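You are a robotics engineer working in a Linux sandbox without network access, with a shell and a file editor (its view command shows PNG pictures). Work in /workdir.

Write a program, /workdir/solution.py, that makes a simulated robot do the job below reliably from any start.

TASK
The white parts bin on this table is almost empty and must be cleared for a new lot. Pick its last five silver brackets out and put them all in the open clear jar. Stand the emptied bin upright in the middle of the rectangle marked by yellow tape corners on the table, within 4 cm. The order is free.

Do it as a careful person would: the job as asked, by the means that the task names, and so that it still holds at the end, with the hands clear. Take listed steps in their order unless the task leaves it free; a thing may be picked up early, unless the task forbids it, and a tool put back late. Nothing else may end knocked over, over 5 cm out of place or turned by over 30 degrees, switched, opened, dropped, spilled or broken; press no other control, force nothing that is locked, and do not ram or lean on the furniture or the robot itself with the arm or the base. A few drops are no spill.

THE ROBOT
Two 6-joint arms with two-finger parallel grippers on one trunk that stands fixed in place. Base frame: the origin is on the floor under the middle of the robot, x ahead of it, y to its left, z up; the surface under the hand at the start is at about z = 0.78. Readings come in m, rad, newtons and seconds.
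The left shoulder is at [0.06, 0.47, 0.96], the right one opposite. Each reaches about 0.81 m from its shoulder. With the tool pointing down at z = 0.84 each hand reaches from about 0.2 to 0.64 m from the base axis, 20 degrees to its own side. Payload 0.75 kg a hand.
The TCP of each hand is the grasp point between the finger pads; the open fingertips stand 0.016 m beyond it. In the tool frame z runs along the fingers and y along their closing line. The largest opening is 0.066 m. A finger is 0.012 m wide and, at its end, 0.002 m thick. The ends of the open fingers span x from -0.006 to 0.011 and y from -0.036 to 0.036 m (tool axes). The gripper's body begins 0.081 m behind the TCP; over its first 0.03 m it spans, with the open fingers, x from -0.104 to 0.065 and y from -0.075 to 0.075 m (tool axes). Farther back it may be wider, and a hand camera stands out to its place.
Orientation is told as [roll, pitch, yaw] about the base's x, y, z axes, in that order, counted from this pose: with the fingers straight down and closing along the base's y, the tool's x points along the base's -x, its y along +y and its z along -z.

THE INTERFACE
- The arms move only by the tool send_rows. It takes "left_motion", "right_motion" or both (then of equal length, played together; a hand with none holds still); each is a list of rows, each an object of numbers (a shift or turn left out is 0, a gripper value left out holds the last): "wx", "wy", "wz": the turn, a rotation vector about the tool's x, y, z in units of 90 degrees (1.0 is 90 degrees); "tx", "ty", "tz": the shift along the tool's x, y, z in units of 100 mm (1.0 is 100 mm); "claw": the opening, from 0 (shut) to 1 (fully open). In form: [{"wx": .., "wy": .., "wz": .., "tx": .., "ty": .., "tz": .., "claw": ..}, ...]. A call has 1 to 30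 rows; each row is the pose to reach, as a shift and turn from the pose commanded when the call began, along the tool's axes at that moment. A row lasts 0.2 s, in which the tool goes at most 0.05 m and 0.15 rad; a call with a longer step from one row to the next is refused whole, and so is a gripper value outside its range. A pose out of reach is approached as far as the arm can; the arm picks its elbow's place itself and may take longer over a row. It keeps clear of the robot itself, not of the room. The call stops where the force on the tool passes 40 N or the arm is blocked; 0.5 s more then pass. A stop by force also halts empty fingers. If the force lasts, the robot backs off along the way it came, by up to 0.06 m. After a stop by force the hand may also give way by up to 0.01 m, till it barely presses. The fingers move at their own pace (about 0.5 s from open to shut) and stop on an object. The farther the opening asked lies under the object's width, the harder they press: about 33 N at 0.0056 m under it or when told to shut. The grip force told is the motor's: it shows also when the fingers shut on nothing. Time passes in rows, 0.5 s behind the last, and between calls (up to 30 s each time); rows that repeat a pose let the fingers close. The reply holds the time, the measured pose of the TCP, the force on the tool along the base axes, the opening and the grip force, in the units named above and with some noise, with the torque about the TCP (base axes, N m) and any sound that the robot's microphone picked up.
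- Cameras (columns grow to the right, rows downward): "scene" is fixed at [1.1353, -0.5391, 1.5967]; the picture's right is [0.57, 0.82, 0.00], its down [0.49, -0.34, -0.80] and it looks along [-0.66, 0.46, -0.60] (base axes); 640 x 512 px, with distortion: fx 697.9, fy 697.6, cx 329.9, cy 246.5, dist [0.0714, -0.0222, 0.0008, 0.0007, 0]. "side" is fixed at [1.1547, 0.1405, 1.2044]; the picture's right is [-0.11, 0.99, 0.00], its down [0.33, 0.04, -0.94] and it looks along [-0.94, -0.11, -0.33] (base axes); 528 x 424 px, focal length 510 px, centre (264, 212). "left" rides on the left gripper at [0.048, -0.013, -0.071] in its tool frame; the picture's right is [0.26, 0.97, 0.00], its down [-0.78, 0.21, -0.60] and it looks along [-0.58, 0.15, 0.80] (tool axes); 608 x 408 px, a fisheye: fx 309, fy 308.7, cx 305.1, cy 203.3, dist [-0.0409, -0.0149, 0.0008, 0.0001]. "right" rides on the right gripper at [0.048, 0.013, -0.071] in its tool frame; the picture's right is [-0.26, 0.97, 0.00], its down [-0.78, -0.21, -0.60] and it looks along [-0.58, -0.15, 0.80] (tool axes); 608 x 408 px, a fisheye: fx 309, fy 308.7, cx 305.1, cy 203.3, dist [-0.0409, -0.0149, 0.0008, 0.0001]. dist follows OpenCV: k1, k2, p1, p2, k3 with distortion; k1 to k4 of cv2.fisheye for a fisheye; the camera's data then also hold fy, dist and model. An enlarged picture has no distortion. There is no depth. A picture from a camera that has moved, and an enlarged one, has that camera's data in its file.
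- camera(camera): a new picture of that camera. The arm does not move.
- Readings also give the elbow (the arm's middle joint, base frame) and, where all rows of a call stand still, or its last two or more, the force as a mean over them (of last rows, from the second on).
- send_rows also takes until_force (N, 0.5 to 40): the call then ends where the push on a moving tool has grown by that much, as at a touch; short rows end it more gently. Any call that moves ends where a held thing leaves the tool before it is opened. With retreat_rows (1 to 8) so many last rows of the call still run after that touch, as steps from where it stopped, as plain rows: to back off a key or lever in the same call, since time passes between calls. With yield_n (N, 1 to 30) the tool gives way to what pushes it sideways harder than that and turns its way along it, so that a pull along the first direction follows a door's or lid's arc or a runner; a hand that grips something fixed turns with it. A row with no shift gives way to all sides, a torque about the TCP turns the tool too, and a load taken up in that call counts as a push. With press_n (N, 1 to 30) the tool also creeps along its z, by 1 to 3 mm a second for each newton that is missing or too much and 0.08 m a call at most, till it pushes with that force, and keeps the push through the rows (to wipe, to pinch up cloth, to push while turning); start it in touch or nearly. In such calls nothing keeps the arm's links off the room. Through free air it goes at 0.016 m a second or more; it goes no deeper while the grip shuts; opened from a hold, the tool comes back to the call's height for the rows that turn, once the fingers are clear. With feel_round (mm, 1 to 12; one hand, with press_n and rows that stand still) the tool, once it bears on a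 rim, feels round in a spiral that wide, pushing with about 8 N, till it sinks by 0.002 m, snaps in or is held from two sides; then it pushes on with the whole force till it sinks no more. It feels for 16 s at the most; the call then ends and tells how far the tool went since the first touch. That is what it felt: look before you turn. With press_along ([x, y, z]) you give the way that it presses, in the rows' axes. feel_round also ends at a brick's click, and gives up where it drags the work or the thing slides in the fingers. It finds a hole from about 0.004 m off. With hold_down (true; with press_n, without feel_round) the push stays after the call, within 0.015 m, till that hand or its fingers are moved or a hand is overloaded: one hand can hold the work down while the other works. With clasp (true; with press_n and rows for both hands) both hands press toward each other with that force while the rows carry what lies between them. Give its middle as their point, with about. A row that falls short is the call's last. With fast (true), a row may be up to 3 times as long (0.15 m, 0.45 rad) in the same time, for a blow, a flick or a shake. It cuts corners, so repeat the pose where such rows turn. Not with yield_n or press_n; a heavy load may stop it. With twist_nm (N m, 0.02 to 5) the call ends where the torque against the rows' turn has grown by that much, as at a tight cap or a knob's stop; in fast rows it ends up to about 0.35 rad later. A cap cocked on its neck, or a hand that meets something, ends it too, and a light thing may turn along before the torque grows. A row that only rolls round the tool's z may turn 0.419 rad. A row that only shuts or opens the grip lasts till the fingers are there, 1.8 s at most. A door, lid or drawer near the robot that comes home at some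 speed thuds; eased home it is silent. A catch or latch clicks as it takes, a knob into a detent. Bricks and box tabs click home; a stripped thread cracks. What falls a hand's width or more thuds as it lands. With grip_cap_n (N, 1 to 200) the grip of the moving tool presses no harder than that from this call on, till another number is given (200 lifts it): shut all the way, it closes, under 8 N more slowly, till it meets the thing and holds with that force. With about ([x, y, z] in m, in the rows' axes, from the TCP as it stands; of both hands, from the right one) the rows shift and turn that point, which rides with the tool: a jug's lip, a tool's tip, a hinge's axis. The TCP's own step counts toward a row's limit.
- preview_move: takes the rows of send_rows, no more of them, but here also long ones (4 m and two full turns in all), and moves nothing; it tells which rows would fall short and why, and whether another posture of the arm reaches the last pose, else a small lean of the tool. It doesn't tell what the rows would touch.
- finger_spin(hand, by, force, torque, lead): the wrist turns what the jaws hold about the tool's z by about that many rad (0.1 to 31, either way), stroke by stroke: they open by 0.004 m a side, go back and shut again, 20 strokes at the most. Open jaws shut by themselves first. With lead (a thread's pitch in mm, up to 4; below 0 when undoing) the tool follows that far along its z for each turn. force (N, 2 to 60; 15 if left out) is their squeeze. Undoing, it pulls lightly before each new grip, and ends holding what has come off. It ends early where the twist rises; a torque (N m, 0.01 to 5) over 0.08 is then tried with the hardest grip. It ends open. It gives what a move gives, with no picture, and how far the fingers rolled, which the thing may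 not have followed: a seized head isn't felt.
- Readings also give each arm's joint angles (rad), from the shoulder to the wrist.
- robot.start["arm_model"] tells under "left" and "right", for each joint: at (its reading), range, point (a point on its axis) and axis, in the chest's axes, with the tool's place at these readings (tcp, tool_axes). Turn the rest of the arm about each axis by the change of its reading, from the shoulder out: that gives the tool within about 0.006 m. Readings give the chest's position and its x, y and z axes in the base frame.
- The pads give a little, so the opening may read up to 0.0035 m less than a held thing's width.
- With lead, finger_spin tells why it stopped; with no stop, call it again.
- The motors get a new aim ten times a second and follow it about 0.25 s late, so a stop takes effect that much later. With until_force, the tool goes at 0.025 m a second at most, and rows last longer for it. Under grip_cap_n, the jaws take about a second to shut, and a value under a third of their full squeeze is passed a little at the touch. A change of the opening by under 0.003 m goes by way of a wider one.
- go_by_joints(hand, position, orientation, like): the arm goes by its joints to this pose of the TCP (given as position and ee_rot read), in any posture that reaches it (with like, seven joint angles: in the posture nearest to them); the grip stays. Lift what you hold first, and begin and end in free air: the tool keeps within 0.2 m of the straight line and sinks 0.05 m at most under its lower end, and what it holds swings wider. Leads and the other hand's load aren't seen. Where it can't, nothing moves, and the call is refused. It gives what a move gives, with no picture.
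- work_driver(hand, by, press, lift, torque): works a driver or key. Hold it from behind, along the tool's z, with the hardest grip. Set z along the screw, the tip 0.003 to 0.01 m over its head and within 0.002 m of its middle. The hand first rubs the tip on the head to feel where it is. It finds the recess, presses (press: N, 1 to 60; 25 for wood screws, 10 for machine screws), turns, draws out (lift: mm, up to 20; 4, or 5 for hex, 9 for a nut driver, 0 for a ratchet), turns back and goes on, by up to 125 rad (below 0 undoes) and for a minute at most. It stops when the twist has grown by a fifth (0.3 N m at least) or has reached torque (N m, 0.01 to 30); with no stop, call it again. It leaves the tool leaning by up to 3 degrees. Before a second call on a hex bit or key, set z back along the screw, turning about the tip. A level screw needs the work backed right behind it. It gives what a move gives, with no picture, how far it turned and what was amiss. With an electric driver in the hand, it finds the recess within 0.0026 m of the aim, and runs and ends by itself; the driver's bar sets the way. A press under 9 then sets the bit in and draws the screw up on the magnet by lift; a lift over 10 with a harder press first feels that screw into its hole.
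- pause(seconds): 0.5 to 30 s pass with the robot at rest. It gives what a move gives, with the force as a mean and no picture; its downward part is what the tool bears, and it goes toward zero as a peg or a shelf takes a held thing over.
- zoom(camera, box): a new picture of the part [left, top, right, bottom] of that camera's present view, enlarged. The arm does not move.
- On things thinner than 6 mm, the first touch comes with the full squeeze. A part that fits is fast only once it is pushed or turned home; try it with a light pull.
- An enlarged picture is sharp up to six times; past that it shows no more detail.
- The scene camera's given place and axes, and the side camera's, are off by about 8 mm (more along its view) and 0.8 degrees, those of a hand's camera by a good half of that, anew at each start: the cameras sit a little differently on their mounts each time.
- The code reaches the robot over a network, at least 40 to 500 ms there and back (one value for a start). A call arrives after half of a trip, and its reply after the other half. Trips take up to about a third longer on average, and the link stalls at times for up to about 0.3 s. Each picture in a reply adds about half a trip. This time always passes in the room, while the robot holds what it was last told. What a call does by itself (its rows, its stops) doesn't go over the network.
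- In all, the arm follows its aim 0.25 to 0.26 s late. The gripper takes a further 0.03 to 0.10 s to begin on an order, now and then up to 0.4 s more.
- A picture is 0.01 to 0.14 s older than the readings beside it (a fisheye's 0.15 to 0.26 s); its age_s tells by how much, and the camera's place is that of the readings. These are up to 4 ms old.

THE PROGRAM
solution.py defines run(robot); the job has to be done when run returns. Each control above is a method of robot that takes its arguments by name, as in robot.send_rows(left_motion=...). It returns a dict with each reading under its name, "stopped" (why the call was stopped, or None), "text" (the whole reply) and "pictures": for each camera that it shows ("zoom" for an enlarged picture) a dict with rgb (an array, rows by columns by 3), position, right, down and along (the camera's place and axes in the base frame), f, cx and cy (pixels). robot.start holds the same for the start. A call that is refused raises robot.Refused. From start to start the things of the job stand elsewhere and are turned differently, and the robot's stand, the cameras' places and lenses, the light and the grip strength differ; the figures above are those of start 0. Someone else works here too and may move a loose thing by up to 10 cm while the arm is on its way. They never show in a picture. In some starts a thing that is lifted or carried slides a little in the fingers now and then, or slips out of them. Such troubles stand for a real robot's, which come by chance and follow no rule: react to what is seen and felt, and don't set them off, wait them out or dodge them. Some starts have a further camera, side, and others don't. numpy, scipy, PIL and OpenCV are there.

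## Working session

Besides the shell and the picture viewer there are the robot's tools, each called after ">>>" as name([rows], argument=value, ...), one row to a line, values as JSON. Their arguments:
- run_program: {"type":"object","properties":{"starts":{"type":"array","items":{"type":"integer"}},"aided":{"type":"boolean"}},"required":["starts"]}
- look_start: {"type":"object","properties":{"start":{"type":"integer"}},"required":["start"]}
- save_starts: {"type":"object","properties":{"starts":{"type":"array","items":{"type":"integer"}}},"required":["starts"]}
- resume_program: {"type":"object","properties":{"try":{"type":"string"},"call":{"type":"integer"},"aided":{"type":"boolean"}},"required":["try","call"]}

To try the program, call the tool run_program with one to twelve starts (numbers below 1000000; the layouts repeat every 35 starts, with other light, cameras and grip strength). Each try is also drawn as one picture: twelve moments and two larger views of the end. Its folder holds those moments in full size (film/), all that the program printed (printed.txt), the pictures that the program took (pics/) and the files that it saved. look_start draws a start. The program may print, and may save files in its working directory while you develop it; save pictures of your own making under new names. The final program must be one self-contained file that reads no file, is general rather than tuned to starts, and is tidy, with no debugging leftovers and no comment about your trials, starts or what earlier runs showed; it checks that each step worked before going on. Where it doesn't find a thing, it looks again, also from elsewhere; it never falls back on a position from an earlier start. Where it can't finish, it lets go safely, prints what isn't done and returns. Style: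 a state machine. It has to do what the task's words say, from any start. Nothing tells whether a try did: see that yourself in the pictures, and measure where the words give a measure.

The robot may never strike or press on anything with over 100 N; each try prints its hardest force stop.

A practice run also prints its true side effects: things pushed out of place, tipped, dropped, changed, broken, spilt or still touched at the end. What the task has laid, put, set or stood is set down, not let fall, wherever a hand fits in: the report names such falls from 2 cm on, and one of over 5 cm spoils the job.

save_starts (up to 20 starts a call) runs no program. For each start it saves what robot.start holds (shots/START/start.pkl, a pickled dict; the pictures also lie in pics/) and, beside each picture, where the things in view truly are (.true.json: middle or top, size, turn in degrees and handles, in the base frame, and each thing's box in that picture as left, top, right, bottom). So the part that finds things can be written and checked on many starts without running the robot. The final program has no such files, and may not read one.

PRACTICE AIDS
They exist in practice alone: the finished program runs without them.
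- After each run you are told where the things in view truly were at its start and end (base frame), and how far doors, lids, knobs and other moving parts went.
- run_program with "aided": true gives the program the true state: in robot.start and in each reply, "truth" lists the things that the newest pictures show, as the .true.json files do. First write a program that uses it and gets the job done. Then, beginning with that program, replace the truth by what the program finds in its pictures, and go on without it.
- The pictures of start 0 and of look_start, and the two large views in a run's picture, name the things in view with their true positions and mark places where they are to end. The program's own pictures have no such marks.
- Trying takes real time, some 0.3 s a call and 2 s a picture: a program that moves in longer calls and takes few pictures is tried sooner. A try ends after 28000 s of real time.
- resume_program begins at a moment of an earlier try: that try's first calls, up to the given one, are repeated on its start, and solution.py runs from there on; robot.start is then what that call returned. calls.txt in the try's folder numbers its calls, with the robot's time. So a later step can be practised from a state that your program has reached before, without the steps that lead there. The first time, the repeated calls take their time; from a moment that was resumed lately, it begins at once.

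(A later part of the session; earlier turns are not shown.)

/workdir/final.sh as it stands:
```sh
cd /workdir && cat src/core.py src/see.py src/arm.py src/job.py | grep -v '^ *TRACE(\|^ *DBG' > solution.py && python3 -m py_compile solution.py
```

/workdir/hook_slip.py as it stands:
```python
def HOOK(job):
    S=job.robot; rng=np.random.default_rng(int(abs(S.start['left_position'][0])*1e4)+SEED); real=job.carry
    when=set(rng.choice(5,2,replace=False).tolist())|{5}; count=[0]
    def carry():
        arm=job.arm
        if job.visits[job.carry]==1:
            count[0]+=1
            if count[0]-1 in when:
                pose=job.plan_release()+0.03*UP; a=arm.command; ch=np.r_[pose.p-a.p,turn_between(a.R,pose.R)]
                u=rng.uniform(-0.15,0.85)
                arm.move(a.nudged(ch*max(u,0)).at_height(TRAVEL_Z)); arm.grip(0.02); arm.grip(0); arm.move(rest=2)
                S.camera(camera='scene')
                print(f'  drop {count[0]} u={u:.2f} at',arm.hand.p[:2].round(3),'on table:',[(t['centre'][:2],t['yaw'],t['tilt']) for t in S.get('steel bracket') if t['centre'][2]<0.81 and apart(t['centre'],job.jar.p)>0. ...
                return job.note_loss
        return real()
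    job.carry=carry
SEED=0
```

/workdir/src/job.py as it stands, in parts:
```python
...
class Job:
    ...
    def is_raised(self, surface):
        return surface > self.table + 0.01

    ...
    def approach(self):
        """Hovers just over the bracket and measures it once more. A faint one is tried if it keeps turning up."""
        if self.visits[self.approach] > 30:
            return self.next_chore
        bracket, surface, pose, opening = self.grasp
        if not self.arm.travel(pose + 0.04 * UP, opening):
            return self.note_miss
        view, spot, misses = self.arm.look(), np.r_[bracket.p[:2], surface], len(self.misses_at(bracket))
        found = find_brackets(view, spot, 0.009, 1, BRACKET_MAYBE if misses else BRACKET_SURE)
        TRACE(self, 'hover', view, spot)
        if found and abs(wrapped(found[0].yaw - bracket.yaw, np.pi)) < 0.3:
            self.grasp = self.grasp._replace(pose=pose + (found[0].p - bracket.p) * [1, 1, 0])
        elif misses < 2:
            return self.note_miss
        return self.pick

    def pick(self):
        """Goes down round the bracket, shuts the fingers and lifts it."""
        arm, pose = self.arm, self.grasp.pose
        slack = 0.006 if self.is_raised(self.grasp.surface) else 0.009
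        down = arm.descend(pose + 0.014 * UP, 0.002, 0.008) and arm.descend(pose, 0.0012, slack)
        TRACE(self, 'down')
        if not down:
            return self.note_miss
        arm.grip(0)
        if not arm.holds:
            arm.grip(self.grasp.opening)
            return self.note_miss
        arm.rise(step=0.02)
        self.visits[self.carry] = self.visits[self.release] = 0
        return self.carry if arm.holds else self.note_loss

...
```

```bash
cd /workdir && sed -n '178,246p;410,426p' runs/034_start13/trace.txt | cut -c1-230
```

```text
253 search_table t 359.4 right hand [ 0.3223 -0.0296  0.9115] w 0.066 g 0.0 F 7
253 search_table t 359.4 right hand [ 0.3223 -0.0296  0.9115] w 0.066 g 0.0 F 0
   table [(0.48, [0.4872, -0.0806], -45, 1.0), (0.14, [0.4872, -0.0218], 75, 0.0)] 
255 approach t 362.9 right hand [ 0.4601 -0.0927  0.9038] w 0.066 g 0.1 F 7
   grasp [ 0.4872 -0.0806  0.7816] misses 0 slant 0.05 axis [ 0.03  0.31 -0.95] opening 0.023 room [43.9, 7.5] true [([0.483, -0.085, 0.784], -47.0, 0)]
   hover [(0.33, [0.4851, -0.0799], -45, 1.0)] 
257 pick t 368.8 right hand [ 0.4874 -0.0776  0.8265] w 0.0231 g 0.1 F 6
   down miss [2.9, -0.6, 11.6] lead [-17.3, -4.7, -31.6] axes [ 0.03  0.31 -0.95]
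263 note_miss t 375.1 right hand [ 0.488  -0.0806  0.7905] w 0.0221 g 0.1 F 27
265 search_table t 378.0 right hand [ 0.485  -0.0802  0.9082] w 0.0229 g 0.1 F 10
   table [(0.41, [0.4921, -0.0771], -45, 0.9), (0.14, [0.4865, -0.0211], 68, 0.0)] 
267 approach t 381.9 right hand [ 0.4609 -0.0955  0.8934] w 0.0661 g 0.1 F 12
   grasp [ 0.4921 -0.0771  0.7816] misses 1 slant -0.34 axis [-0.06  0.44 -0.89] opening 0.03 room [53.2, 12.7] true [([0.487, -0.083, 0.785], -47.0, 24)]
   hover [(0.43, [0.4907, -0.0743], 128, 1.0)] 
270 pick t 388.3 right hand [ 0.4925 -0.0744  0.8279] w 0.0299 g 0.0 F 7
   down miss [2.7, -0.2, 13.3] lead [-8.7, -2.4, -33.3] axes [-0.06  0.44 -0.89]
275 note_miss t 393.7 right hand [ 0.4934 -0.0745  0.7928] w 0.032 g 5.9 F 32
277 search_table t 396.7 right hand [ 0.4904 -0.0754  0.9078] w 0.03 g 0.1 F 9
   table [(0.4, [0.4921, -0.0771], -45, 0.9), (0.14, [0.4865, -0.0204], -112, 0.0)] 
279 approach t 400.0 right hand [ 0.4599 -0.0955  0.896 ] w 0.0661 g 0.1 F 10
   grasp [ 0.4921 -0.0771  0.7816] misses 2 slant -0.8 axis [ 0.    0.3  -0.96] opening 0.043 room [46.1, 8.3] true [([0.487, -0.083, 0.785], -47.0, 24)]
   hover [(0.4, [0.4907, -0.0736], -45, 0.9)] 
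282 pick t 405.9 right hand [ 0.4919 -0.0745  0.8248] w 0.0429 g 0.2 F 7
   down miss [2.0, 1.1, 10.1] lead [-6.4, -3.5, -30.1] axes [ 0.    0.3  -0.96]
288 note_miss t 412.0 right hand [ 0.4926 -0.0725  0.7876] w 0.0407 g 0.0 F 28
290 search_table t 414.9 right hand [ 0.49   -0.074   0.9069] w 0.0428 g 0.0 F 8
   table [(0.41, [0.4914, -0.0771], -45, 0.9), (0.15, [0.4893, -0.0169], -105, 0.0)] 
292 approach t 417.6 right hand [ 0.4599 -0.0961  0.8887] w 0.066 g 0.0 F 17
   grasp [ 0.4914 -0.0771  0.7816] misses 3 slant 0.08 axis [-0.04  0.38 -0.93] opening 0.023 room [50.6, 11.5] true [([0.487, -0.083, 0.785], -47.0, 24)]
   hover [(0.39, [0.4879, -0.075], 135, 1.0)] 
295 pick t 424.8 right hand [ 0.4919 -0.0744  0.8278] w 0.0228 g 0.1 F 9
   down miss [2.1, 0.9, 13.1] lead [-7.6, -4.4, -33.1] axes [-0.04  0.38 -0.93]
300 note_miss t 430.2 right hand [ 0.49   -0.0741  0.7925] w 0.0247 g 6.3 F 32
302 search_table t 433.2 right hand [ 0.4872 -0.0751  0.9069] w 0.0231 g 0.1 F 9
   table [(0.4, [0.4921, -0.0764], -45, 0.9), (0.15, [0.4872, -0.0197], -112, 0.0)] 
   table [(0.35, [0.4914, -0.0771], 135, 0.9), (0.23, [0.4445, -0.0946], -112, 0.0)] 
306 search_table t 440.2 right hand [ 0.4705 -0.0985  0.9049] w 0.0653 g 0.0 F 8
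   table [(0.14, [0.4925, -0.02], -105, 0.0)] 
   table [(0.24, [0.4799, -0.0627], -53, 0.0)] 
311 search_table t 448.1 right hand [ 0.4631 -0.061   0.8996] w 0.0653 g 0.0 F 13
   table [(0.08, [0.3741, -0.1606], 30, 0.0)] 
   table [(0.08, [0.3706, -0.1641], 38, 0.0)] 
316 search_table t 456.4 right hand [ 0.3232 -0.1574  0.9078] w 0.0653 g 0.1 F 11
316 search_table t 456.4 right hand [ 0.3232 -0.1574  0.9078] w 0.0653 g 0.1 F 0
   table [(0.21, [0.4396, -0.12], 53, 0.0)] 
   table [(0.28, [0.4417, -0.1179], -120, 0.0), (0.21, [0.5075, -0.0843], 120, 0.0)] 
320 approach t 463.5 right hand [ 0.4741 -0.1682  0.893 ] w 0.0653 g 0.1 F 17
   grasp [ 0.4417 -0.1179  0.7841] misses 0 slant -1.53 axis [-0.2   0.25 -0.95] opening 0.043 room [50.2, 10.1] true []
   hover [(0.16, [0.4382, -0.1242], -135, 0.0)] 
323 note_miss t 470.8 right hand [ 0.4452 -0.1163  0.828 ] w 0.0434 g 0.0 F 8
325 search_table t 473.8 right hand [ 0.4422 -0.1169  0.9118] w 0.0434 g 0.1 F 9
   table [(0.21, [0.5012, -0.092], -90, 0.0)] 
   table [(0.3, [0.4424, -0.1172], -120, 0.0), (0.19, [0.5075, -0.085], -60, 0.0)] 
329 approach t 482.4 right hand [ 0.4747 -0.1679  0.8936] w 0.0661 g 0.1 F 16
   grasp [ 0.4424 -0.1172  0.7841] misses 1 slant -0.17 axis [ 0.11  0.59 -0.8 ] opening 0.018 room [79.9, 6.2] true []
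   hover [(0.2, [0.441, -0.1102], -128, 0.0)] 
332 note_miss t 488.6 right hand [ 0.4442 -0.1138  0.8284] w 0.0176 g 0.0 F 8
334 search_table t 491.6 right hand [ 0.4423 -0.1155  0.9136] w 0.0176 g 0.0 F 10
   table [(0.21, [0.4984, -0.0941], 112, 0.0)] 
   table [(0.32, [0.4368, -0.1144], -120, 0.0), (0.21, [0.5075, -0.085], 120, 0.0)] 
338 approach t 498.4 right hand [ 0.4746 -0.1685  0.893 ] w 0.0661 g 0.1 F 16
   grasp [ 0.4368 -0.1144  0.7841] misses 2 slant 0.34 axis [-0.05  0.44 -0.89] opening 0.025 room [62.3, 5.3] true []
   hover [(0.28, [0.4424, -0.1081], -120, 0.0)] 
341 pick t 504.3 right hand [ 0.4376 -0.1115  0.827 ] w 0.0242 g 0.1 F 8
   down miss [4.5, 0.6, 12.6] lead [-11.1, -4.1, -32.6] axes [-0.05  0.44 -0.89]
346 note_miss t 509.7 right hand [ 0.4468 -0.1075  0.7917] w 0.0224 g 0.2 F 33
348 search_table t 512.6 right hand [ 0.443  -0.1086  0.9119] w 0.0244 g 0.1 F 10
   table [(0.23, [0.434, -0.1095], 60, 0.0)] 
350 search_table t 515.9 right hand [ 0.468  -0.148   0.9111] w 0.0658 g 0.1 F 5
   table [(0.04, [0.3633, -0.0389], -30, 0.9)] 
   table [(0.05, [0.3675, -0.0291], -90, 0.0)] 
565 search_table t 868.7 right hand [ 0.3232 -0.0296  0.9102] w 0.066 g 0.0 F 6
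565 search_table t 868.7 right hand [ 0.3232 -0.0296  0.9102] w 0.066 g 0.0 F 0
   table [(0.34, [0.4914, -0.0806], -53, 0.9), (0.21, [0.4389, -0.0862], -120, 0.0)] 
567 approach t 872.5 right hand [ 0.4603 -0.0929  0.903 ] w 0.066 g 0.1 F 7
   grasp [ 0.4914 -0.0806  0.7805] misses 0 slant 1.56 axis [ 0.01  0.16 -0.99] opening 0.043 room [3.4, 3.1] true [([0.487, -0.084, 0.785], -53.0, 24)]
   hover [(0.38, [0.4914, -0.0799], -53, 0.9)] 
569 pick t 876.9 right hand [ 0.4891 -0.0824  0.8248] w 0.043 g 0.0 F 7
   down miss [1.4, 0.2, 10.5] lead [-4.6, -4.0, -30.5] axes [ 0.01  0.16 -0.99]
574 note_miss t 882.3 right hand [ 0.4898 -0.0839  0.7881] w 0.0425 g 0.1 F 29
576 search_table t 885.3 right hand [ 0.4883 -0.0845  0.9081] w 0.043 g 0.0 F 8
   table [(0.35, [0.4907, -0.0806], -53, 0.9), (0.25, [0.4333, -0.0939], 53, 0.0)] 
   table [(0.26, [0.4893, -0.0792], 120, 1.0), (0.26, [0.4368, -0.0862], 68, 0.0), (0.14, [0.5152, -0.1079], 0, 0.9)] 
581 search_table t 892.8 right hand [ 0.47   -0.0984  0.9034] w 0.0659 g 0.1 F 10
   table [(0.25, [0.4806, -0.0627], 112, 0.0)] 
   table [(0.25, [0.482, -0.0627], 105, 0.0)] 
```

```bash
cd /workdir && python3 - <<'E'
import re,glob,numpy as np
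rows=[]
for f in sorted(glob.glob('runs/03[34]_start*/trace.txt')):
    L=open(f).read().split('\n'); side=''
    for i,l in enumerate(L):
        m=re.match(r'\s+grasp \[\s*([\d.\-]+)\s+([\d.\-]+)\s+([\d.\-]+)\s*\] misses (\d)',l)
        if m and float(m[3])<0.80 and float(m[1])>0.275:
            x,y=float(m[1]),float(m[2]); side=L[i-1].split()[4]
            true=[eval(t) for t in re.findall(r'\((\[[^\]]*\]),',l.split('true')[1])]
            real=any(np.hypot(t[0]-x,t[1]-y)<0.012 and t[2]<0.795 for t in true)
            sc=[float(s) for s,a,b in re.findall(r'\(([\d.\-]+), \[([\d.\-]+), ([\d.\-]+)\]',L[i-2]) if abs(float(a)-x)<1e-3 and abs(float(b)-y)<1e-3]
            nxt=' '.join(L[i+1:i+7]); hov=re.search(r'hover \[\(([\d.\-]+)',L[i+1]); dm=re.search(r'down miss \[[^,]*, [^,]*, ([\d.\-]+)\]',' '.join(L[i+1:i+4]))
            st=[w.split()[1] for w in L[i+1:i+7] if re.match(r'\d+ ',w)]
            rows.append((f.split('/')[1],side,real,m[4],sc[:1],hov and hov[1],dm and dm[1],st[:2]))
for real in (True,False):
    print('REAL' if real else 'FALSE')
    for r in rows:
        if r[2]==real and (real or r[0].startswith('034')): print('  ',*r)
print('false scores',sorted(r[4][0] for r in rows if not r[2] and r[4]))
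E
```

```text
REAL
   033_start1 left True 0 [0.3] 0.26 None ['note_miss', 'search_table']
   033_start1 left True 1 [0.28] 0.3 5.3 ['pick', 'carry']
   033_start1 left True 0 [0.43] 0.31 None ['note_miss', 'search_table']
   033_start1 left True 1 [0.42] 0.33 6.2 ['pick', 'carry']
   033_start10 left True 0 [0.31] 0.34 4.6 ['pick', 'note_miss']
   033_start10 left True 1 [0.34] 0.5 3.0 ['pick', 'carry']
   033_start10 left True 0 [0.38] 0.29 None ['note_miss', 'search_table']
   033_start10 left True 1 [0.39] 0.41 3.8 ['pick', 'carry']
   033_start13 right True 0 [0.39] 0.28 None ['note_miss', 'search_table']
   033_start13 right True 1 [0.38] 0.27 16.0 ['pick', 'note_miss']
   033_start13 right True 2 [0.44] 0.34 9.9 ['pick', 'note_miss']
   033_start13 right True 3 [0.39] 0.37 9.7 ['pick', 'note_miss']
   033_start13 left True 0 [0.32] 0.44 3.0 ['pick', 'carry']
   033_start13 left True 0 [0.41] 0.34 5.4 ['pick', 'carry']
   033_start16 right True 0 [0.28] 0.35 1.4 ['pick', 'carry']
   033_start2 right True 0 [0.37] 0.41 5.9 ['pick', 'note_miss']
   033_start2 left True 0 [0.33] 0.48 4.5 ['pick', 'carry']
   034_start1 right True 0 [0.37] 0.44 -0.4 ['pick', 'carry']
   034_start1 left True 0 [0.44] 0.37 6.4 ['pick', 'carry']
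   034_start10 left True 0 [0.45] 0.4 -1.3 ['pick', 'carry']
   034_start10 right True 0 [0.26] 0.33 0.9 ['pick', 'note_loss']
   034_start10 right True 0 [0.39] 0.39 1.6 ['pick', 'note_loss']
   034_start10 right True 0 [0.3] 0.38 14.8 ['pick', 'note_miss']
   034_start10 right True 1 [0.27] 0.35 -0.2 ['pick', 'note_miss']
   034_start13 right True 0 [0.48] 0.33 11.6 ['pick', 'note_miss']
   034_start13 right True 1 [0.41] 0.43 13.3 ['pick', 'note_miss']
   034_start13 right True 2 [0.4] 0.4 10.1 ['pick', 'note_miss']
   034_start13 right True 3 [0.41] 0.39 13.1 ['pick', 'note_miss']
   034_start13 right True 0 [0.34] 0.38 10.5 ['pick', 'note_miss']
   034_start16 right True 0 [0.39] 0.42 2.3 ['pick', 'carry']
   034_start16 right True 0 [0.43] 0.56 2.3 ['pick', 'note_miss']
   034_start16 right True 0 [0.41] 0.47 2.4 ['pick', 'carry']
   034_start16 right True 1 [0.37] 0.45 1.9 ['pick', 'carry']
   034_start22 left True 0 [0.37] 0.4 6.8 ['pick', 'note_miss']
   034_start22 left True 1 [0.33] 0.4 6.4 ['pick', 'note_miss']
   034_start22 left True 2 [0.26] 0.45 5.8 ['pick', 'carry']
   034_start3 right True 0 [0.41] 0.45 5.7 ['pick', 'note_loss']
   034_start3 right True 0 [0.29] 0.47 6.4 ['pick', 'carry']
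FALSE
   034_start10 right False 0 [0.26] 0.3 None ['note_miss', 'search_table']
   034_start10 right False 1 [0.26] 0.32 1.7 ['pick', 'note_miss']
   034_start10 left False 0 [0.28] 0.21 None ['note_miss', 'search_table']
   034_start10 left False 1 [0.27] 0.2 None ['note_miss', 'search_table']
   034_start10 left False 2 [0.26] 0.21 7.4 ['pick', 'note_miss']
   034_start10 right False 0 [0.29] 0.2 None ['note_miss', 'search_table']
   034_start10 right False 1 [0.26] 0.21 None ['note_miss', 'search_table']
   034_start13 right False 0 [0.28] 0.16 None ['note_miss', 'search_table']
   034_start13 right False 1 [0.3] 0.2 None ['note_miss', 'search_table']
   034_start13 right False 2 [0.32] 0.28 12.6 ['pick', 'note_miss']
   034_start13 right False 0 [0.28] 0.16 None ['note_miss', 'search_table']
   034_start13 right False 1 [0.32] 0.17 None ['note_miss', 'search_table']
   034_start13 right False 2 [0.29] 0.17 12.2 ['pick', 'note_miss']
   034_start13 right False 3 [0.32] 0.17 12.1 ['pick', 'note_miss']
false scores [0.26, 0.26, 0.26, 0.26, 0.26, 0.26, 0.27, 0.28, 0.28, 0.28, 0.28, 0.29, 0.29, 0.29, 0.3, 0.3, 0.31, 0.32, 0.32, 0.32]
```

```bash
cd /workdir && python3 - <<'E'
p='src/job.py'; s=open(p).read()
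a='''        elif misses < 2:
            return self.note_miss
'''
b='''        elif misses < 2 or not self.is_raised(surface):
            return self.note_miss
'''
assert a in s; s=s.replace(a,b)
a='''"""Hovers just over the bracket and measures it once more. A faint one is tried if it keeps turning up."""'''
b='''"""Hovers just over the bracket and measures it again. In the bin a faint one is tried if it keeps showing."""'''
assert a in s; s=s.replace(a,b)
a="slack = 0.006 if self.is_raised(self.grasp.surface) else 0.009"
assert a in s; s=s.replace(a,a.replace('0.009','0.018'))
open(p,'w').write(s)
E
sh final.sh && awk 'length>120' solution.py && cp solution.py final_v2_candidate.py && sh build.sh hook_slip.py
```

```text
(no output)
```

>>> run_program(starts=[13,10,3,22,5,12,19,27], aided=true)

```text
start 13: the program ran to its end; ended at 551 s after 361 calls; force stops 0; side effects: none; picture: runs/035_start13/film.png
truly, at the start (base frame, m): steel bracket middle [0.398, 0.05, 0.824], turned 0.0 degrees; sample jar middle [0.402, -0.083, 0.821], turned 4.0 degrees; steel bracket middle [0.398, 0.077, 0.824], turned 0.0 degrees; steel bracket middle [0.398, 0.023, 0.824], turned 0.0 degrees; steel bracket middle [0.442, 0.068, 0.824], turned 0.0 degrees; steel bracket middle [0.442, 0.032, 0.824], turned 0.0 degrees; white parts bin middle [0.42, 0.05, 0.813], turned -90.0 degrees; yellow tape marks top [0.578, -0.03, 0.78], turned -90.0 degrees; jar lid middle [0.4, -0.2, 0.787], turned -90.0 degrees; rusty bracket middle [0.65, 0.265, 0.784], turned -127.0 degrees
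truly, at the end (base frame, m): steel bracket middle [0.346, -0.056, 0.795], turned -113.0 degrees; sample jar middle [0.342, -0.055, 0.821], turned 1.0 degrees; steel bracket middle [0.344, -0.064, 0.79], turned -62.0 degrees; steel bracket middle [0.362, -0.056, 0.789], turned -97.0 degrees; steel bracket middle [0.336, -0.045, 0.789], turned -62.0 degrees; steel bracket middle [0.345, -0.067, 0.788], turned -55.0 degrees; white parts bin middle [0.562, -0.028, 0.813], turned -89.0 degrees; yellow tape marks top [0.578, -0.03, 0.78], turned -90.0 degrees; jar lid middle [0.4, -0.2, 0.787], turned -90.0 degrees
truly, parts that move: index button slides from 0 (shut) to 3 (open) mm: -0 at the start, -0 to -0 on the way, -0 at the end; lamp button slides from 0 (shut) to 2 (open) mm: -0 at the start, -0 to -0 on the way, -0 at the end; left cupboard right door turns from 0 (shut) to 100 (open) degrees: 0 at the start, 0 to 0 on the way, 0 at the end
  MOVED 21 pick tcp [0.403 0.077 0.836] bracket [0.399, 0.02, 0.824] 0/0 d3; bracket [0.443, 0.029, 0.824] 0/0 d3; bin [0.421, 0.047, 0.813] -90/0 d3
  drop 1 u=0.54 at [ 0.404 -0.008] on table: [] in jar 0 counted 0
  drop 2 u=0.78 at [ 0.408 -0.056] on table: [([0.514, -0.102], 98.0, 0)] in jar 0 counted 0
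  MOVED 44 choose_bracket tcp [0.41  0.073 0.938] jar [0.346, -0.069, 0.821] 3/0 d58
  MOVED 101 pick tcp [0.436 0.075 0.927] bracket [0.437, 0.068, 0.824] -20/0 d7
  drop 6 u=-0.14 at [0.437 0.069] on table: [([0.514, -0.102], 98.0, 0)] in jar 3 counted 3
  MOVED 252 approach tcp [ 0.382 -0.104  0.841] jar [0.343, -0.062, 0.821] 3/0 d4
  MOVED 260 approach tcp [ 0.377 -0.109  0.842] jar [0.342, -0.055, 0.821] 1/0 d7
visits next_chore:4 prepare:3 survey:3 choose_bracket:10 approach:16 pick:8 carry:9 note_loss:3 release:5 search_table:39 note_miss:8 plan_push:3 push:2 finish:1

start 10: the program ran to its end; ended at 670 s after 459 calls; force stops 0; side effects: none; picture: runs/035_start10/film.png
truly, at the start (base frame, m): steel bracket middle [0.398, 0.1, 0.824], turned 0.0 degrees; sample jar middle [0.407, -0.032, 0.821], turned 103.0 degrees; steel bracket middle [0.398, 0.127, 0.824], turned 0.0 degrees; steel bracket middle [0.398, 0.073, 0.824], turned 0.0 degrees; steel bracket middle [0.442, 0.118, 0.824], turned 0.0 degrees; steel bracket middle [0.442, 0.082, 0.824], turned 0.0 degrees; white parts bin middle [0.42, 0.1, 0.813], turned -90.0 degrees; yellow tape marks top [0.578, 0.02, 0.78], turned -90.0 degrees; jar lid middle [0.4, -0.15, 0.787], turned -90.0 degrees
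truly, at the end (base frame, m): steel bracket middle [0.416, -0.045, 0.79], turned -54.0 degrees; sample jar middle [0.406, -0.033, 0.821], turned 102.0 degrees; steel bracket middle [0.41, -0.047, 0.793], turned 146.0 degrees; steel bracket middle [0.396, -0.037, 0.788], turned -9.0 degrees; steel bracket middle [0.397, -0.022, 0.795], turned -9.0 degrees; steel bracket middle [0.399, -0.021, 0.789], turned -22.0 degrees; white parts bin middle [0.559, 0.023, 0.813], turned -91.0 degrees; yellow tape marks top [0.578, 0.02, 0.78], turned -90.0 degrees; jar lid middle [0.4, -0.15, 0.787], turned -90.0 degrees
truly, parts that move: lamp button slides from 0 (shut) to 2 (open) mm: -0 at the start, -0 to -0 on the way, -0 at the end; lamp head turns from -30 (shut) to 45 (open) degrees: 45 at the start, 45 to 45 on the way, 45 at the end; left cupboard right door turns from 0 (shut) to 100 (open) degrees: 0 at the start, 0 to 0 on the way, 0 at the end; index button slides from 0 (shut) to 3 (open) mm: -0 at the start, -0 to -0 on the way, -0 at the end
  MOVED 61 pick tcp [0.446 0.118 0.835] bracket [0.399, 0.096, 0.824] -1/0 d4; bracket [0.399, 0.124, 0.824] -1/0 d3; bin [0.42, 0.097, 0.813] -91/0 d3
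  drop 3 u=0.65 at [0.418 0.021] on table: [([0.471, -0.021], -59.0, 90)] in jar 2 counted 2
  MOVED 77 pick tcp [0.403 0.096 0.835] bracket [0.399, 0.121, 0.824] 0/0 d3; bin [0.421, 0.094, 0.813] -90/0 d3
  drop 5 u=0.39 at [0.4   0.065] on table: [([0.471, -0.021], -59.0, 90)] in jar 3 counted 3
  drop 6 u=0.44 at [0.422 0.034] on table: [([0.471, -0.021], -59.0, 90)] in jar 3 counted 3
  MOVED 299 note_miss tcp [ 0.47  -0.03   0.812] bracket [0.462, -0.017, 0.787] -40/90 d4
  MOVED 394 pick tcp [0.453 0.001 0.804] bracket [0.462, -0.016, 0.787] -52/90 d4
  MOVED 440 pick tcp [ 0.46  -0.009  0.802] bin [0.562, 0.019, 0.813] -90/0 d3
  MOVED 444 pick tcp [0.453 0.002 0.918] bin [0.559, 0.023, 0.813] -91/0 d6
visits next_chore:5 prepare:4 survey:4 choose_bracket:11 approach:16 pick:13 carry:8 release:5 note_loss:3 search_table:57 note_miss:8 plan_push:3 push:2 finish:1

start 3: the program ran to its end; ended at 384 s after 227 calls; force stops 0; side effects: none; picture: runs/035_start3/film.png
truly, at the start (base frame, m): steel bracket middle [0.398, 0.05, 0.824], turned 0.0 degrees; sample jar middle [0.395, -0.095, 0.821], turned 76.0 degrees; steel bracket middle [0.398, 0.077, 0.824], turned 0.0 degrees; steel bracket middle [0.398, 0.023, 0.824], turned 0.0 degrees; steel bracket middle [0.442, 0.068, 0.824], turned 0.0 degrees; steel bracket middle [0.442, 0.032, 0.824], turned 0.0 degrees; white parts bin middle [0.42, 0.05, 0.813], turned -90.0 degrees; yellow tape marks top [0.578, -0.03, 0.78], turned -90.0 degrees; jar lid middle [0.4, -0.2, 0.787], turned -90.0 degrees; rusty bracket middle [0.65, 0.265, 0.784], turned -127.0 degrees
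truly, at the end (base frame, m): steel bracket middle [0.39, -0.081, 0.788], turned -45.0 degrees; sample jar middle [0.397, -0.094, 0.821], turned 76.0 degrees; steel bracket middle [0.39, -0.11, 0.789], turned -175.0 degrees; steel bracket middle [0.419, -0.098, 0.789], turned -99.0 degrees; steel bracket middle [0.406, -0.092, 0.793], turned 154.0 degrees; steel bracket middle [0.403, -0.108, 0.792], turned 79.0 degrees; white parts bin middle [0.559, -0.031, 0.813], turned -90.0 degrees; yellow tape marks top [0.578, -0.03, 0.78], turned -90.0 degrees; jar lid middle [0.4, -0.2, 0.787], turned -90.0 degrees
truly, parts that move: lamp button slides from 0 (shut) to 2 (open) mm: -0 at the start, -0 to -0 on the way, -0 at the end; left cupboard right door turns from 0 (shut) to 100 (open) degrees: 0 at the start, 0 to 0 on the way, 0 at the end; index button slides from 0 (shut) to 3 (open) mm: -0 at the start, -0 to -0 on the way, -0 at the end
  MOVED 21 pick tcp [0.405 0.08  0.836] bracket [0.399, 0.045, 0.824] 0/0 d5; bracket [0.399, 0.018, 0.824] 1/0 d5; bracket [0.443, 0.063, 0.824] 1/0 d5; bracket [0.443, 0.028, 0.824] 1/0 d4; bin [0.421, 0.047, 0.813] -89/0 d3
  MOVED 43 pick tcp [0.405 0.048 0.837] bin [0.421, 0.044, 0.813] -89/0 d3
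  drop 4 u=0.49 at [ 0.424 -0.013] on table: [] in jar 3 counted 3
  drop 5 u=0.38 at [ 0.431 -0.015] on table: [] in jar 3 counted 3
  drop 6 u=0.12 at [0.43  0.007] on table: [] in jar 3 counted 3
  MOVED 148 pick tcp [0.418 0.031 0.839] bracket [0.441, 0.051, 0.825] 100/24 d49; bracket [0.398, 0.027, 0.824] 89/180 d11; bin [0.421, 0.052, 0.813] -90/0 d8
visits next_chore:3 prepare:2 survey:2 choose_bracket:12 approach:11 pick:9 carry:8 release:5 note_loss:3 note_miss:3 plan_push:3 push:2 finish:1

start 22: the program ran to its end; ended at 923 s after 586 calls; force stops 0; side effects: none; picture: runs/035_start22/film.png
truly, at the start (base frame, m): steel bracket middle [0.398, 0.1, 0.824], turned 0.0 degrees; sample jar middle [0.401, -0.034, 0.821], turned 32.0 degrees; steel bracket middle [0.398, 0.127, 0.824], turned 0.0 degrees; steel bracket middle [0.398, 0.073, 0.824], turned 0.0 degrees; steel bracket middle [0.442, 0.118, 0.824], turned 0.0 degrees; steel bracket middle [0.442, 0.082, 0.824], turned 0.0 degrees; white parts bin middle [0.42, 0.1, 0.813], turned -90.0 degrees; yellow tape marks top [0.578, 0.02, 0.78], turned -90.0 degrees; jar lid middle [0.4, -0.15, 0.787], turned -90.0 degrees; rusty bracket middle [0.65, 0.315, 0.784], turned -127.0 degrees; pocket tray middle [0.582, 0.48, 0.784], turned -90.0 degrees
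truly, at the end (base frame, m): steel bracket middle [0.409, -0.05, 0.795], turned -67.0 degrees; sample jar middle [0.401, -0.034, 0.821], turned 32.0 degrees; steel bracket middle [0.392, -0.022, 0.789], turned -52.0 degrees; steel bracket middle [0.451, -0.004, 0.784], turned 88.0 degrees; steel bracket middle [0.41, -0.019, 0.79], turned -26.0 degrees; steel bracket middle [0.407, -0.042, 0.789], turned -61.0 degrees; white parts bin middle [0.57, 0.016, 0.813], turned -92.0 degrees; yellow tape marks top [0.578, 0.02, 0.78], turned -90.0 degrees; jar lid middle [0.4, -0.15, 0.787], turned -90.0 degrees
truly, parts that move: lamp head turns from -30 (shut) to 45 (open) degrees: 45 at the start, 45 to 45 on the way, 45 at the end; lamp button slides from 0 (shut) to 2 (open) mm: -0 at the start, -0 to -0 on the way, -0 at the end; left cupboard right door turns from 0 (shut) to 100 (open) degrees: 0 at the start, 0 to 0 on the way, 0 at the end; index button slides from 0 (shut) to 3 (open) mm: -0 at the start, -0 to -0 on the way, -0 at the end
  MOVED 40 pick tcp [0.404 0.078 0.836] bin [0.42, 0.095, 0.813] -89/0 d4
  drop 2 u=0.72 at [0.402 0.003] on table: [([0.451, -0.004], 88.0, 0)] in jar 1 counted 1
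  drop 5 u=0.05 at [0.437 0.113] on table: [([0.451, -0.004], 88.0, 0)] in jar 3 counted 3
  drop 6 u=0.47 at [0.423 0.049] on table: [([0.451, -0.004], 88.0, 0)] in jar 3 counted 3
visits next_chore:6 prepare:5 survey:5 choose_bracket:11 approach:19 pick:7 carry:7 release:4 note_loss:3 search_table:112 note_miss:12 plan_push:4 push:3 finish:1
Not done: only 4 of 5 brackets are known to be in the jar.

start 5: the program ran to its end; ended at 711 s after 428 calls; force stops 0; side effects: none; picture: runs/035_start5/film.png
truly, at the start (base frame, m): steel bracket middle [0.398, 0.1, 0.824], turned 0.0 degrees; sample jar middle [0.405, -0.031, 0.821], turned 67.0 degrees; steel bracket middle [0.398, 0.127, 0.824], turned 0.0 degrees; steel bracket middle [0.398, 0.073, 0.824], turned 0.0 degrees; steel bracket middle [0.442, 0.118, 0.824], turned 0.0 degrees; steel bracket middle [0.442, 0.082, 0.824], turned 0.0 degrees; white parts bin middle [0.42, 0.1, 0.813], turned -90.0 degrees; yellow tape marks top [0.578, 0.02, 0.78], turned -90.0 degrees; jar lid middle [0.4, -0.15, 0.787], turned -90.0 degrees
truly, at the end (base frame, m): steel bracket middle [0.392, -0.021, 0.79], turned -76.0 degrees; sample jar middle [0.405, -0.029, 0.821], turned 67.0 degrees; steel bracket middle [0.394, -0.023, 0.788], turned -74.0 degrees; steel bracket middle [0.423, -0.038, 0.788], turned -105.0 degrees; steel bracket middle [0.417, -0.019, 0.79], turned -119.0 degrees; steel bracket middle [0.425, -0.036, 0.795], turned -111.0 degrees; white parts bin middle [0.557, 0.024, 0.813], turned -87.0 degrees; yellow tape marks top [0.578, 0.02, 0.78], turned -90.0 degrees; jar lid middle [0.4, -0.15, 0.787], turned -90.0 degrees
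truly, parts that move: lamp button slides from 0 (shut) to 2 (open) mm: -0 at the start, -0 to -0 on the way, -0 at the end; left cupboard right door turns from 0 (shut) to 100 (open) degrees: 0 at the start, 0 to 0 on the way, 0 at the end; index button slides from 0 (shut) to 3 (open) mm: -0 at the start, -0 to -0 on the way, -0 at the end; reset button slides from 0 (shut) to 3 (open) mm: -0 at the start, -0 to -0 on the way, -0 at the end
  drop 1 u=0.24 at [0.436 0.089] on table: [] in jar 0 counted 0
  MOVED 35 pick tcp [0.404 0.13  0.838] bracket [0.399, 0.07, 0.824] 0/0 d3; bracket [0.436, 0.088, 0.826] 25/13 d3; bin [0.421, 0.097, 0.813] -90/0 d3
  MOVED 54 pick tcp [0.408 0.101 0.838] bracket [0.443, 0.076, 0.824] 2/0 d3; bin [0.422, 0.094, 0.813] -89/0 d3
  drop 5 u=-0.11 at [0.435 0.092] on table: [] in jar 3 counted 3
  MOVED 101 choose_bracket tcp [0.412 0.111 0.959] bracket [0.434, 0.087, 0.826] 32/15 d12
  drop 6 u=0.80 at [ 0.414 -0.005] on table: [] in jar 3 counted 3
visits next_chore:6 prepare:5 survey:5 choose_bracket:11 approach:11 pick:7 carry:7 note_loss:3 release:4 search_table:76 note_miss:4 plan_push:3 push:2 finish:1
Not done: only 4 of 5 brackets are known to be in the jar.

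start 12: the program ran to its end; ended at 779 s after 415 calls; force stops 0; side effects: none; picture: runs/035_start12/film.png
truly, at the start (base frame, m): steel bracket middle [0.398, 0.05, 0.824], turned 0.0 degrees; sample jar middle [0.404, -0.086, 0.821], turned -104.0 degrees; steel bracket middle [0.398, 0.077, 0.824], turned 0.0 degrees; steel bracket middle [0.398, 0.023, 0.824], turned 0.0 degrees; steel bracket middle [0.442, 0.068, 0.824], turned 0.0 degrees; steel bracket middle [0.442, 0.032, 0.824], turned 0.0 degrees; white parts bin middle [0.42, 0.05, 0.813], turned -90.0 degrees; yellow tape marks top [0.578, -0.03, 0.78], turned -90.0 degrees; jar lid middle [0.4, -0.2, 0.787], turned -90.0 degrees
truly, at the end (base frame, m): steel bracket middle [0.396, -0.085, 0.795], turned -110.0 degrees; sample jar middle [0.404, -0.089, 0.821], turned -105.0 degrees; steel bracket middle [0.415, -0.079, 0.793], turned 59.0 degrees; steel bracket middle [0.397, -0.075, 0.789], turned -64.0 degrees; steel bracket middle [0.4, -0.108, 0.789], turned -26.0 degrees; steel bracket middle [0.418, -0.093, 0.791], turned 12.0 degrees; white parts bin middle [0.564, -0.025, 0.813], turned -88.0 degrees; jar lid middle [0.4, -0.2, 0.787], turned -90.0 degrees
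truly, parts that move: lamp button slides from 0 (shut) to 2 (open) mm: -0 at the start, -0 to -0 on the way, -0 at the end; right cupboard left door turns from 0 (shut) to 100 (open) degrees: 0 at the start, 0 to 0 on the way, 0 at the end; index button slides from 0 (shut) to 3 (open) mm: -0 at the start, -0 to -0 on the way, -0 at the end; reset button slides from 0 (shut) to 3 (open) mm: -0 at the start, -0 to -0 on the way, -0 at the end
  drop 1 u=0.63 at [ 0.405 -0.034] on table: [([0.383, -0.032], 49.0, 90)] in jar 0 counted 0
  drop 2 u=0.53 at [ 0.406 -0.029] on table: [([0.526, -0.108], 24.0, 0), ([0.383, -0.032], 49.0, 90)] in jar 0 counted 0
  drop 6 u=0.74 at [ 0.435 -0.096] on table: [([0.5, -0.187], -57.0, 156), ([0.383, -0.032], 49.0, 90)] in jar 3 counted 3
visits next_chore:5 prepare:4 survey:4 choose_bracket:11 approach:10 pick:8 carry:9 note_loss:3 release:5 search_table:54 note_miss:2 plan_push:3 push:2 finish:1

start 19: the program ran to its end; ended at 539 s after 360 calls; force stops 0; side effects: none; picture: runs/035_start19/film.png
truly, at the start (base frame, m): steel bracket middle [0.398, 0.05, 0.824], turned 0.0 degrees; sample jar middle [0.398, -0.095, 0.821], turned 180.0 degrees; steel bracket middle [0.398, 0.077, 0.824], turned 0.0 degrees; steel bracket middle [0.398, 0.023, 0.824], turned 0.0 degrees; steel bracket middle [0.442, 0.068, 0.824], turned 0.0 degrees; steel bracket middle [0.442, 0.032, 0.824], turned 0.0 degrees; white parts bin middle [0.42, 0.05, 0.813], turned -90.0 degrees; yellow tape marks top [0.578, -0.03, 0.78], turned -90.0 degrees; jar lid middle [0.4, -0.2, 0.787], turned -90.0 degrees; rusty bracket middle [0.65, 0.265, 0.784], turned -127.0 degrees
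truly, at the end (base frame, m): sample jar middle [0.394, -0.099, 0.821], turned 177.0 degrees; steel bracket middle [0.396, -0.11, 0.801], turned -60.0 degrees; steel bracket middle [0.386, -0.085, 0.793], turned 113.0 degrees; steel bracket middle [0.398, -0.108, 0.79], turned -70.0 degrees; steel bracket middle [0.397, -0.102, 0.792], turned -61.0 degrees; white parts bin middle [0.558, -0.034, 0.813], turned -90.0 degrees; yellow tape marks top [0.578, -0.03, 0.78], turned -90.0 degrees; jar lid middle [0.4, -0.2, 0.787], turned -90.0 degrees
truly, parts that move: lamp button slides from 0 (shut) to 2 (open) mm: -0 at the start, -0 to -0 on the way, -0 at the end; sample button slides from 0 (shut) to 2 (open) mm: -0 at the start, -0 to -0 on the way, -0 at the end; lamp head turns from -30 (shut) to 45 (open) degrees: 45 at the start, 45 to 45 on the way, 45 at the end; left cupboard right door turns from 0 (shut) to 100 (open) degrees: 0 at the start, 0 to 0 on the way, 0 at the end; index button slides from 0 (shut) to 3 (open) mm: -0 at the start, -0 to -0 on the way, -0 at the end
  MOVED 20 pick tcp [0.4   0.075 0.835] bracket [0.399, 0.047, 0.824] 1/0 d3; bracket [0.399, 0.02, 0.824] 0/0 d3; bracket [0.444, 0.027, 0.824] 1/0 d5; bin [0.421, 0.047, 0.813] -90/0 d3
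  drop 1 u=0.65 at [ 0.399 -0.039] on table: [([0.403, -0.045], 156.0, 24)] in jar 0 counted 0
  drop 3 u=0.11 at [0.394 0.01 ] on table: [([0.403, -0.045], 156.0, 24)] in jar 1 counted 1
  MOVED 116 pick tcp [0.422 0.013 0.923] bracket [0.43, 0.017, 0.896] -157/96 d70
  MOVED 117 choose_bracket tcp [0.404 0.069 0.947] bracket [0.403, 0.048, 0.824] -58/180 d83
  drop 6 u=0.58 at [ 0.399 -0.036] on table: [([0.406, -0.051], 169.0, 0), ([0.432, -0.052], 138.0, 0)] in jar 3 counted 3
  MOVED 306 approach tcp [ 0.427 -0.051  0.844] jar [0.396, -0.099, 0.821] 178/0 d4
  MOVED 313 pick tcp [ 0.43  -0.049  0.801] bracket [0.357, -0.041, 0.785] -156/24 d52
visits next_chore:5 prepare:4 survey:4 choose_bracket:12 approach:9 pick:9 carry:8 note_loss:4 release:5 search_table:42 plan_push:3 push:2 finish:1

start 27: the program ran to its end; ended at 937 s after 584 calls; force stops 0; side effects: none; picture: runs/035_start27/film.png
truly, at the start (base frame, m): steel bracket middle [0.398, 0.05, 0.824], turned 0.0 degrees; sample jar middle [0.403, -0.09, 0.821], turned -87.0 degrees; steel bracket middle [0.398, 0.077, 0.824], turned 0.0 degrees; steel bracket middle [0.398, 0.023, 0.824], turned 0.0 degrees; steel bracket middle [0.442, 0.068, 0.824], turned 0.0 degrees; steel bracket middle [0.442, 0.032, 0.824], turned 0.0 degrees; white parts bin middle [0.42, 0.05, 0.813], turned -90.0 degrees; yellow tape marks top [0.578, -0.03, 0.78], turned -90.0 degrees; jar lid middle [0.4, -0.2, 0.787], turned -90.0 degrees; rusty bracket middle [0.65, 0.265, 0.784], turned -127.0 degrees; pocket tray middle [0.582, 0.43, 0.784], turned -90.0 degrees; black bracket middle [0.705, 0.315, 0.784], turned -65.0 degrees
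truly, at the end (base frame, m): steel bracket middle [0.409, -0.104, 0.788], turned -59.0 degrees; sample jar middle [0.402, -0.094, 0.821], turned -88.0 degrees; steel bracket middle [0.408, -0.102, 0.79], turned -59.0 degrees; steel bracket middle [0.404, -0.096, 0.792], turned -62.0 degrees; steel bracket middle [0.451, -0.067, 0.784], turned -154.0 degrees; steel bracket middle [0.383, -0.09, 0.79], turned -105.0 degrees; white parts bin middle [0.555, -0.053, 0.813], turned -95.0 degrees; jar lid middle [0.4, -0.2, 0.787], turned -90.0 degrees
truly, parts that move: lamp button slides from 0 (shut) to 2 (open) mm: -0 at the start, -0 to -0 on the way, -0 at the end; left cupboard right door turns from 0 (shut) to 100 (open) degrees: 0 at the start, 0 to 0 on the way, 0 at the end; index button slides from 0 (shut) to 3 (open) mm: -0 at the start, -0 to -0 on the way, -0 at the end
  drop 1 u=-0.13 at [0.392 0.076] on table: [] in jar 0 counted 0
  drop 5 u=-0.10 at [0.436 0.071] on table: [] in jar 3 counted 3
  drop 6 u=0.73 at [ 0.415 -0.045] on table: [([0.448, -0.05], -169.0, 0)] in jar 3 counted 3
  MOVED 354 approach tcp [ 0.443 -0.04   0.848] jar [0.402, -0.093, 0.821] -88/0 d3
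  MOVED 369 pick tcp [ 0.455 -0.041  0.807] bracket [0.46, -0.055, 0.785] -161/0 d13
  MOVED 370 pick tcp [ 0.447 -0.038  0.809] bracket [0.451, -0.067, 0.784] -154/0 d15
  !! 370 pick tcp [ 0.447 -0.038  0.809] ['stopped in row 4 (left hand): the held thing left the tool; the commanded pose is now the measured one']
  MOVED 489 note_miss tcp [ 0.534 -0.087  0.878] bin [0.562, -0.049, 0.813] -92/0 d9
  MOVED 505 pick tcp [ 0.529 -0.101  0.836] bin [0.565, -0.043, 0.813] -93/0 d7
  MOVED 506 pick tcp [ 0.525 -0.103  0.92 ] bin [0.555, -0.053, 0.813] -95/0 d14
  !! 506 pick tcp [ 0.525 -0.103  0.92 ] ['stopped in row 6 (right hand): the held thing left the tool; the commanded pose is now the measured one']
visits next_chore:6 prepare:5 survey:5 choose_bracket:16 approach:13 pick:10 carry:7 note_loss:5 release:4 search_table:100 plan_push:4 push:3 note_miss:4 finish:1
Not done: only 4 of 5 brackets are known to be in the jar.
```

```bash
cd /workdir && sh final.sh && md5sum solution.py final_v2_candidate.py
```

```text
b65efd342bbb20004d48b43f3812137b  solution.py
b65efd342bbb20004d48b43f3812137b  final_v2_candidate.py
```

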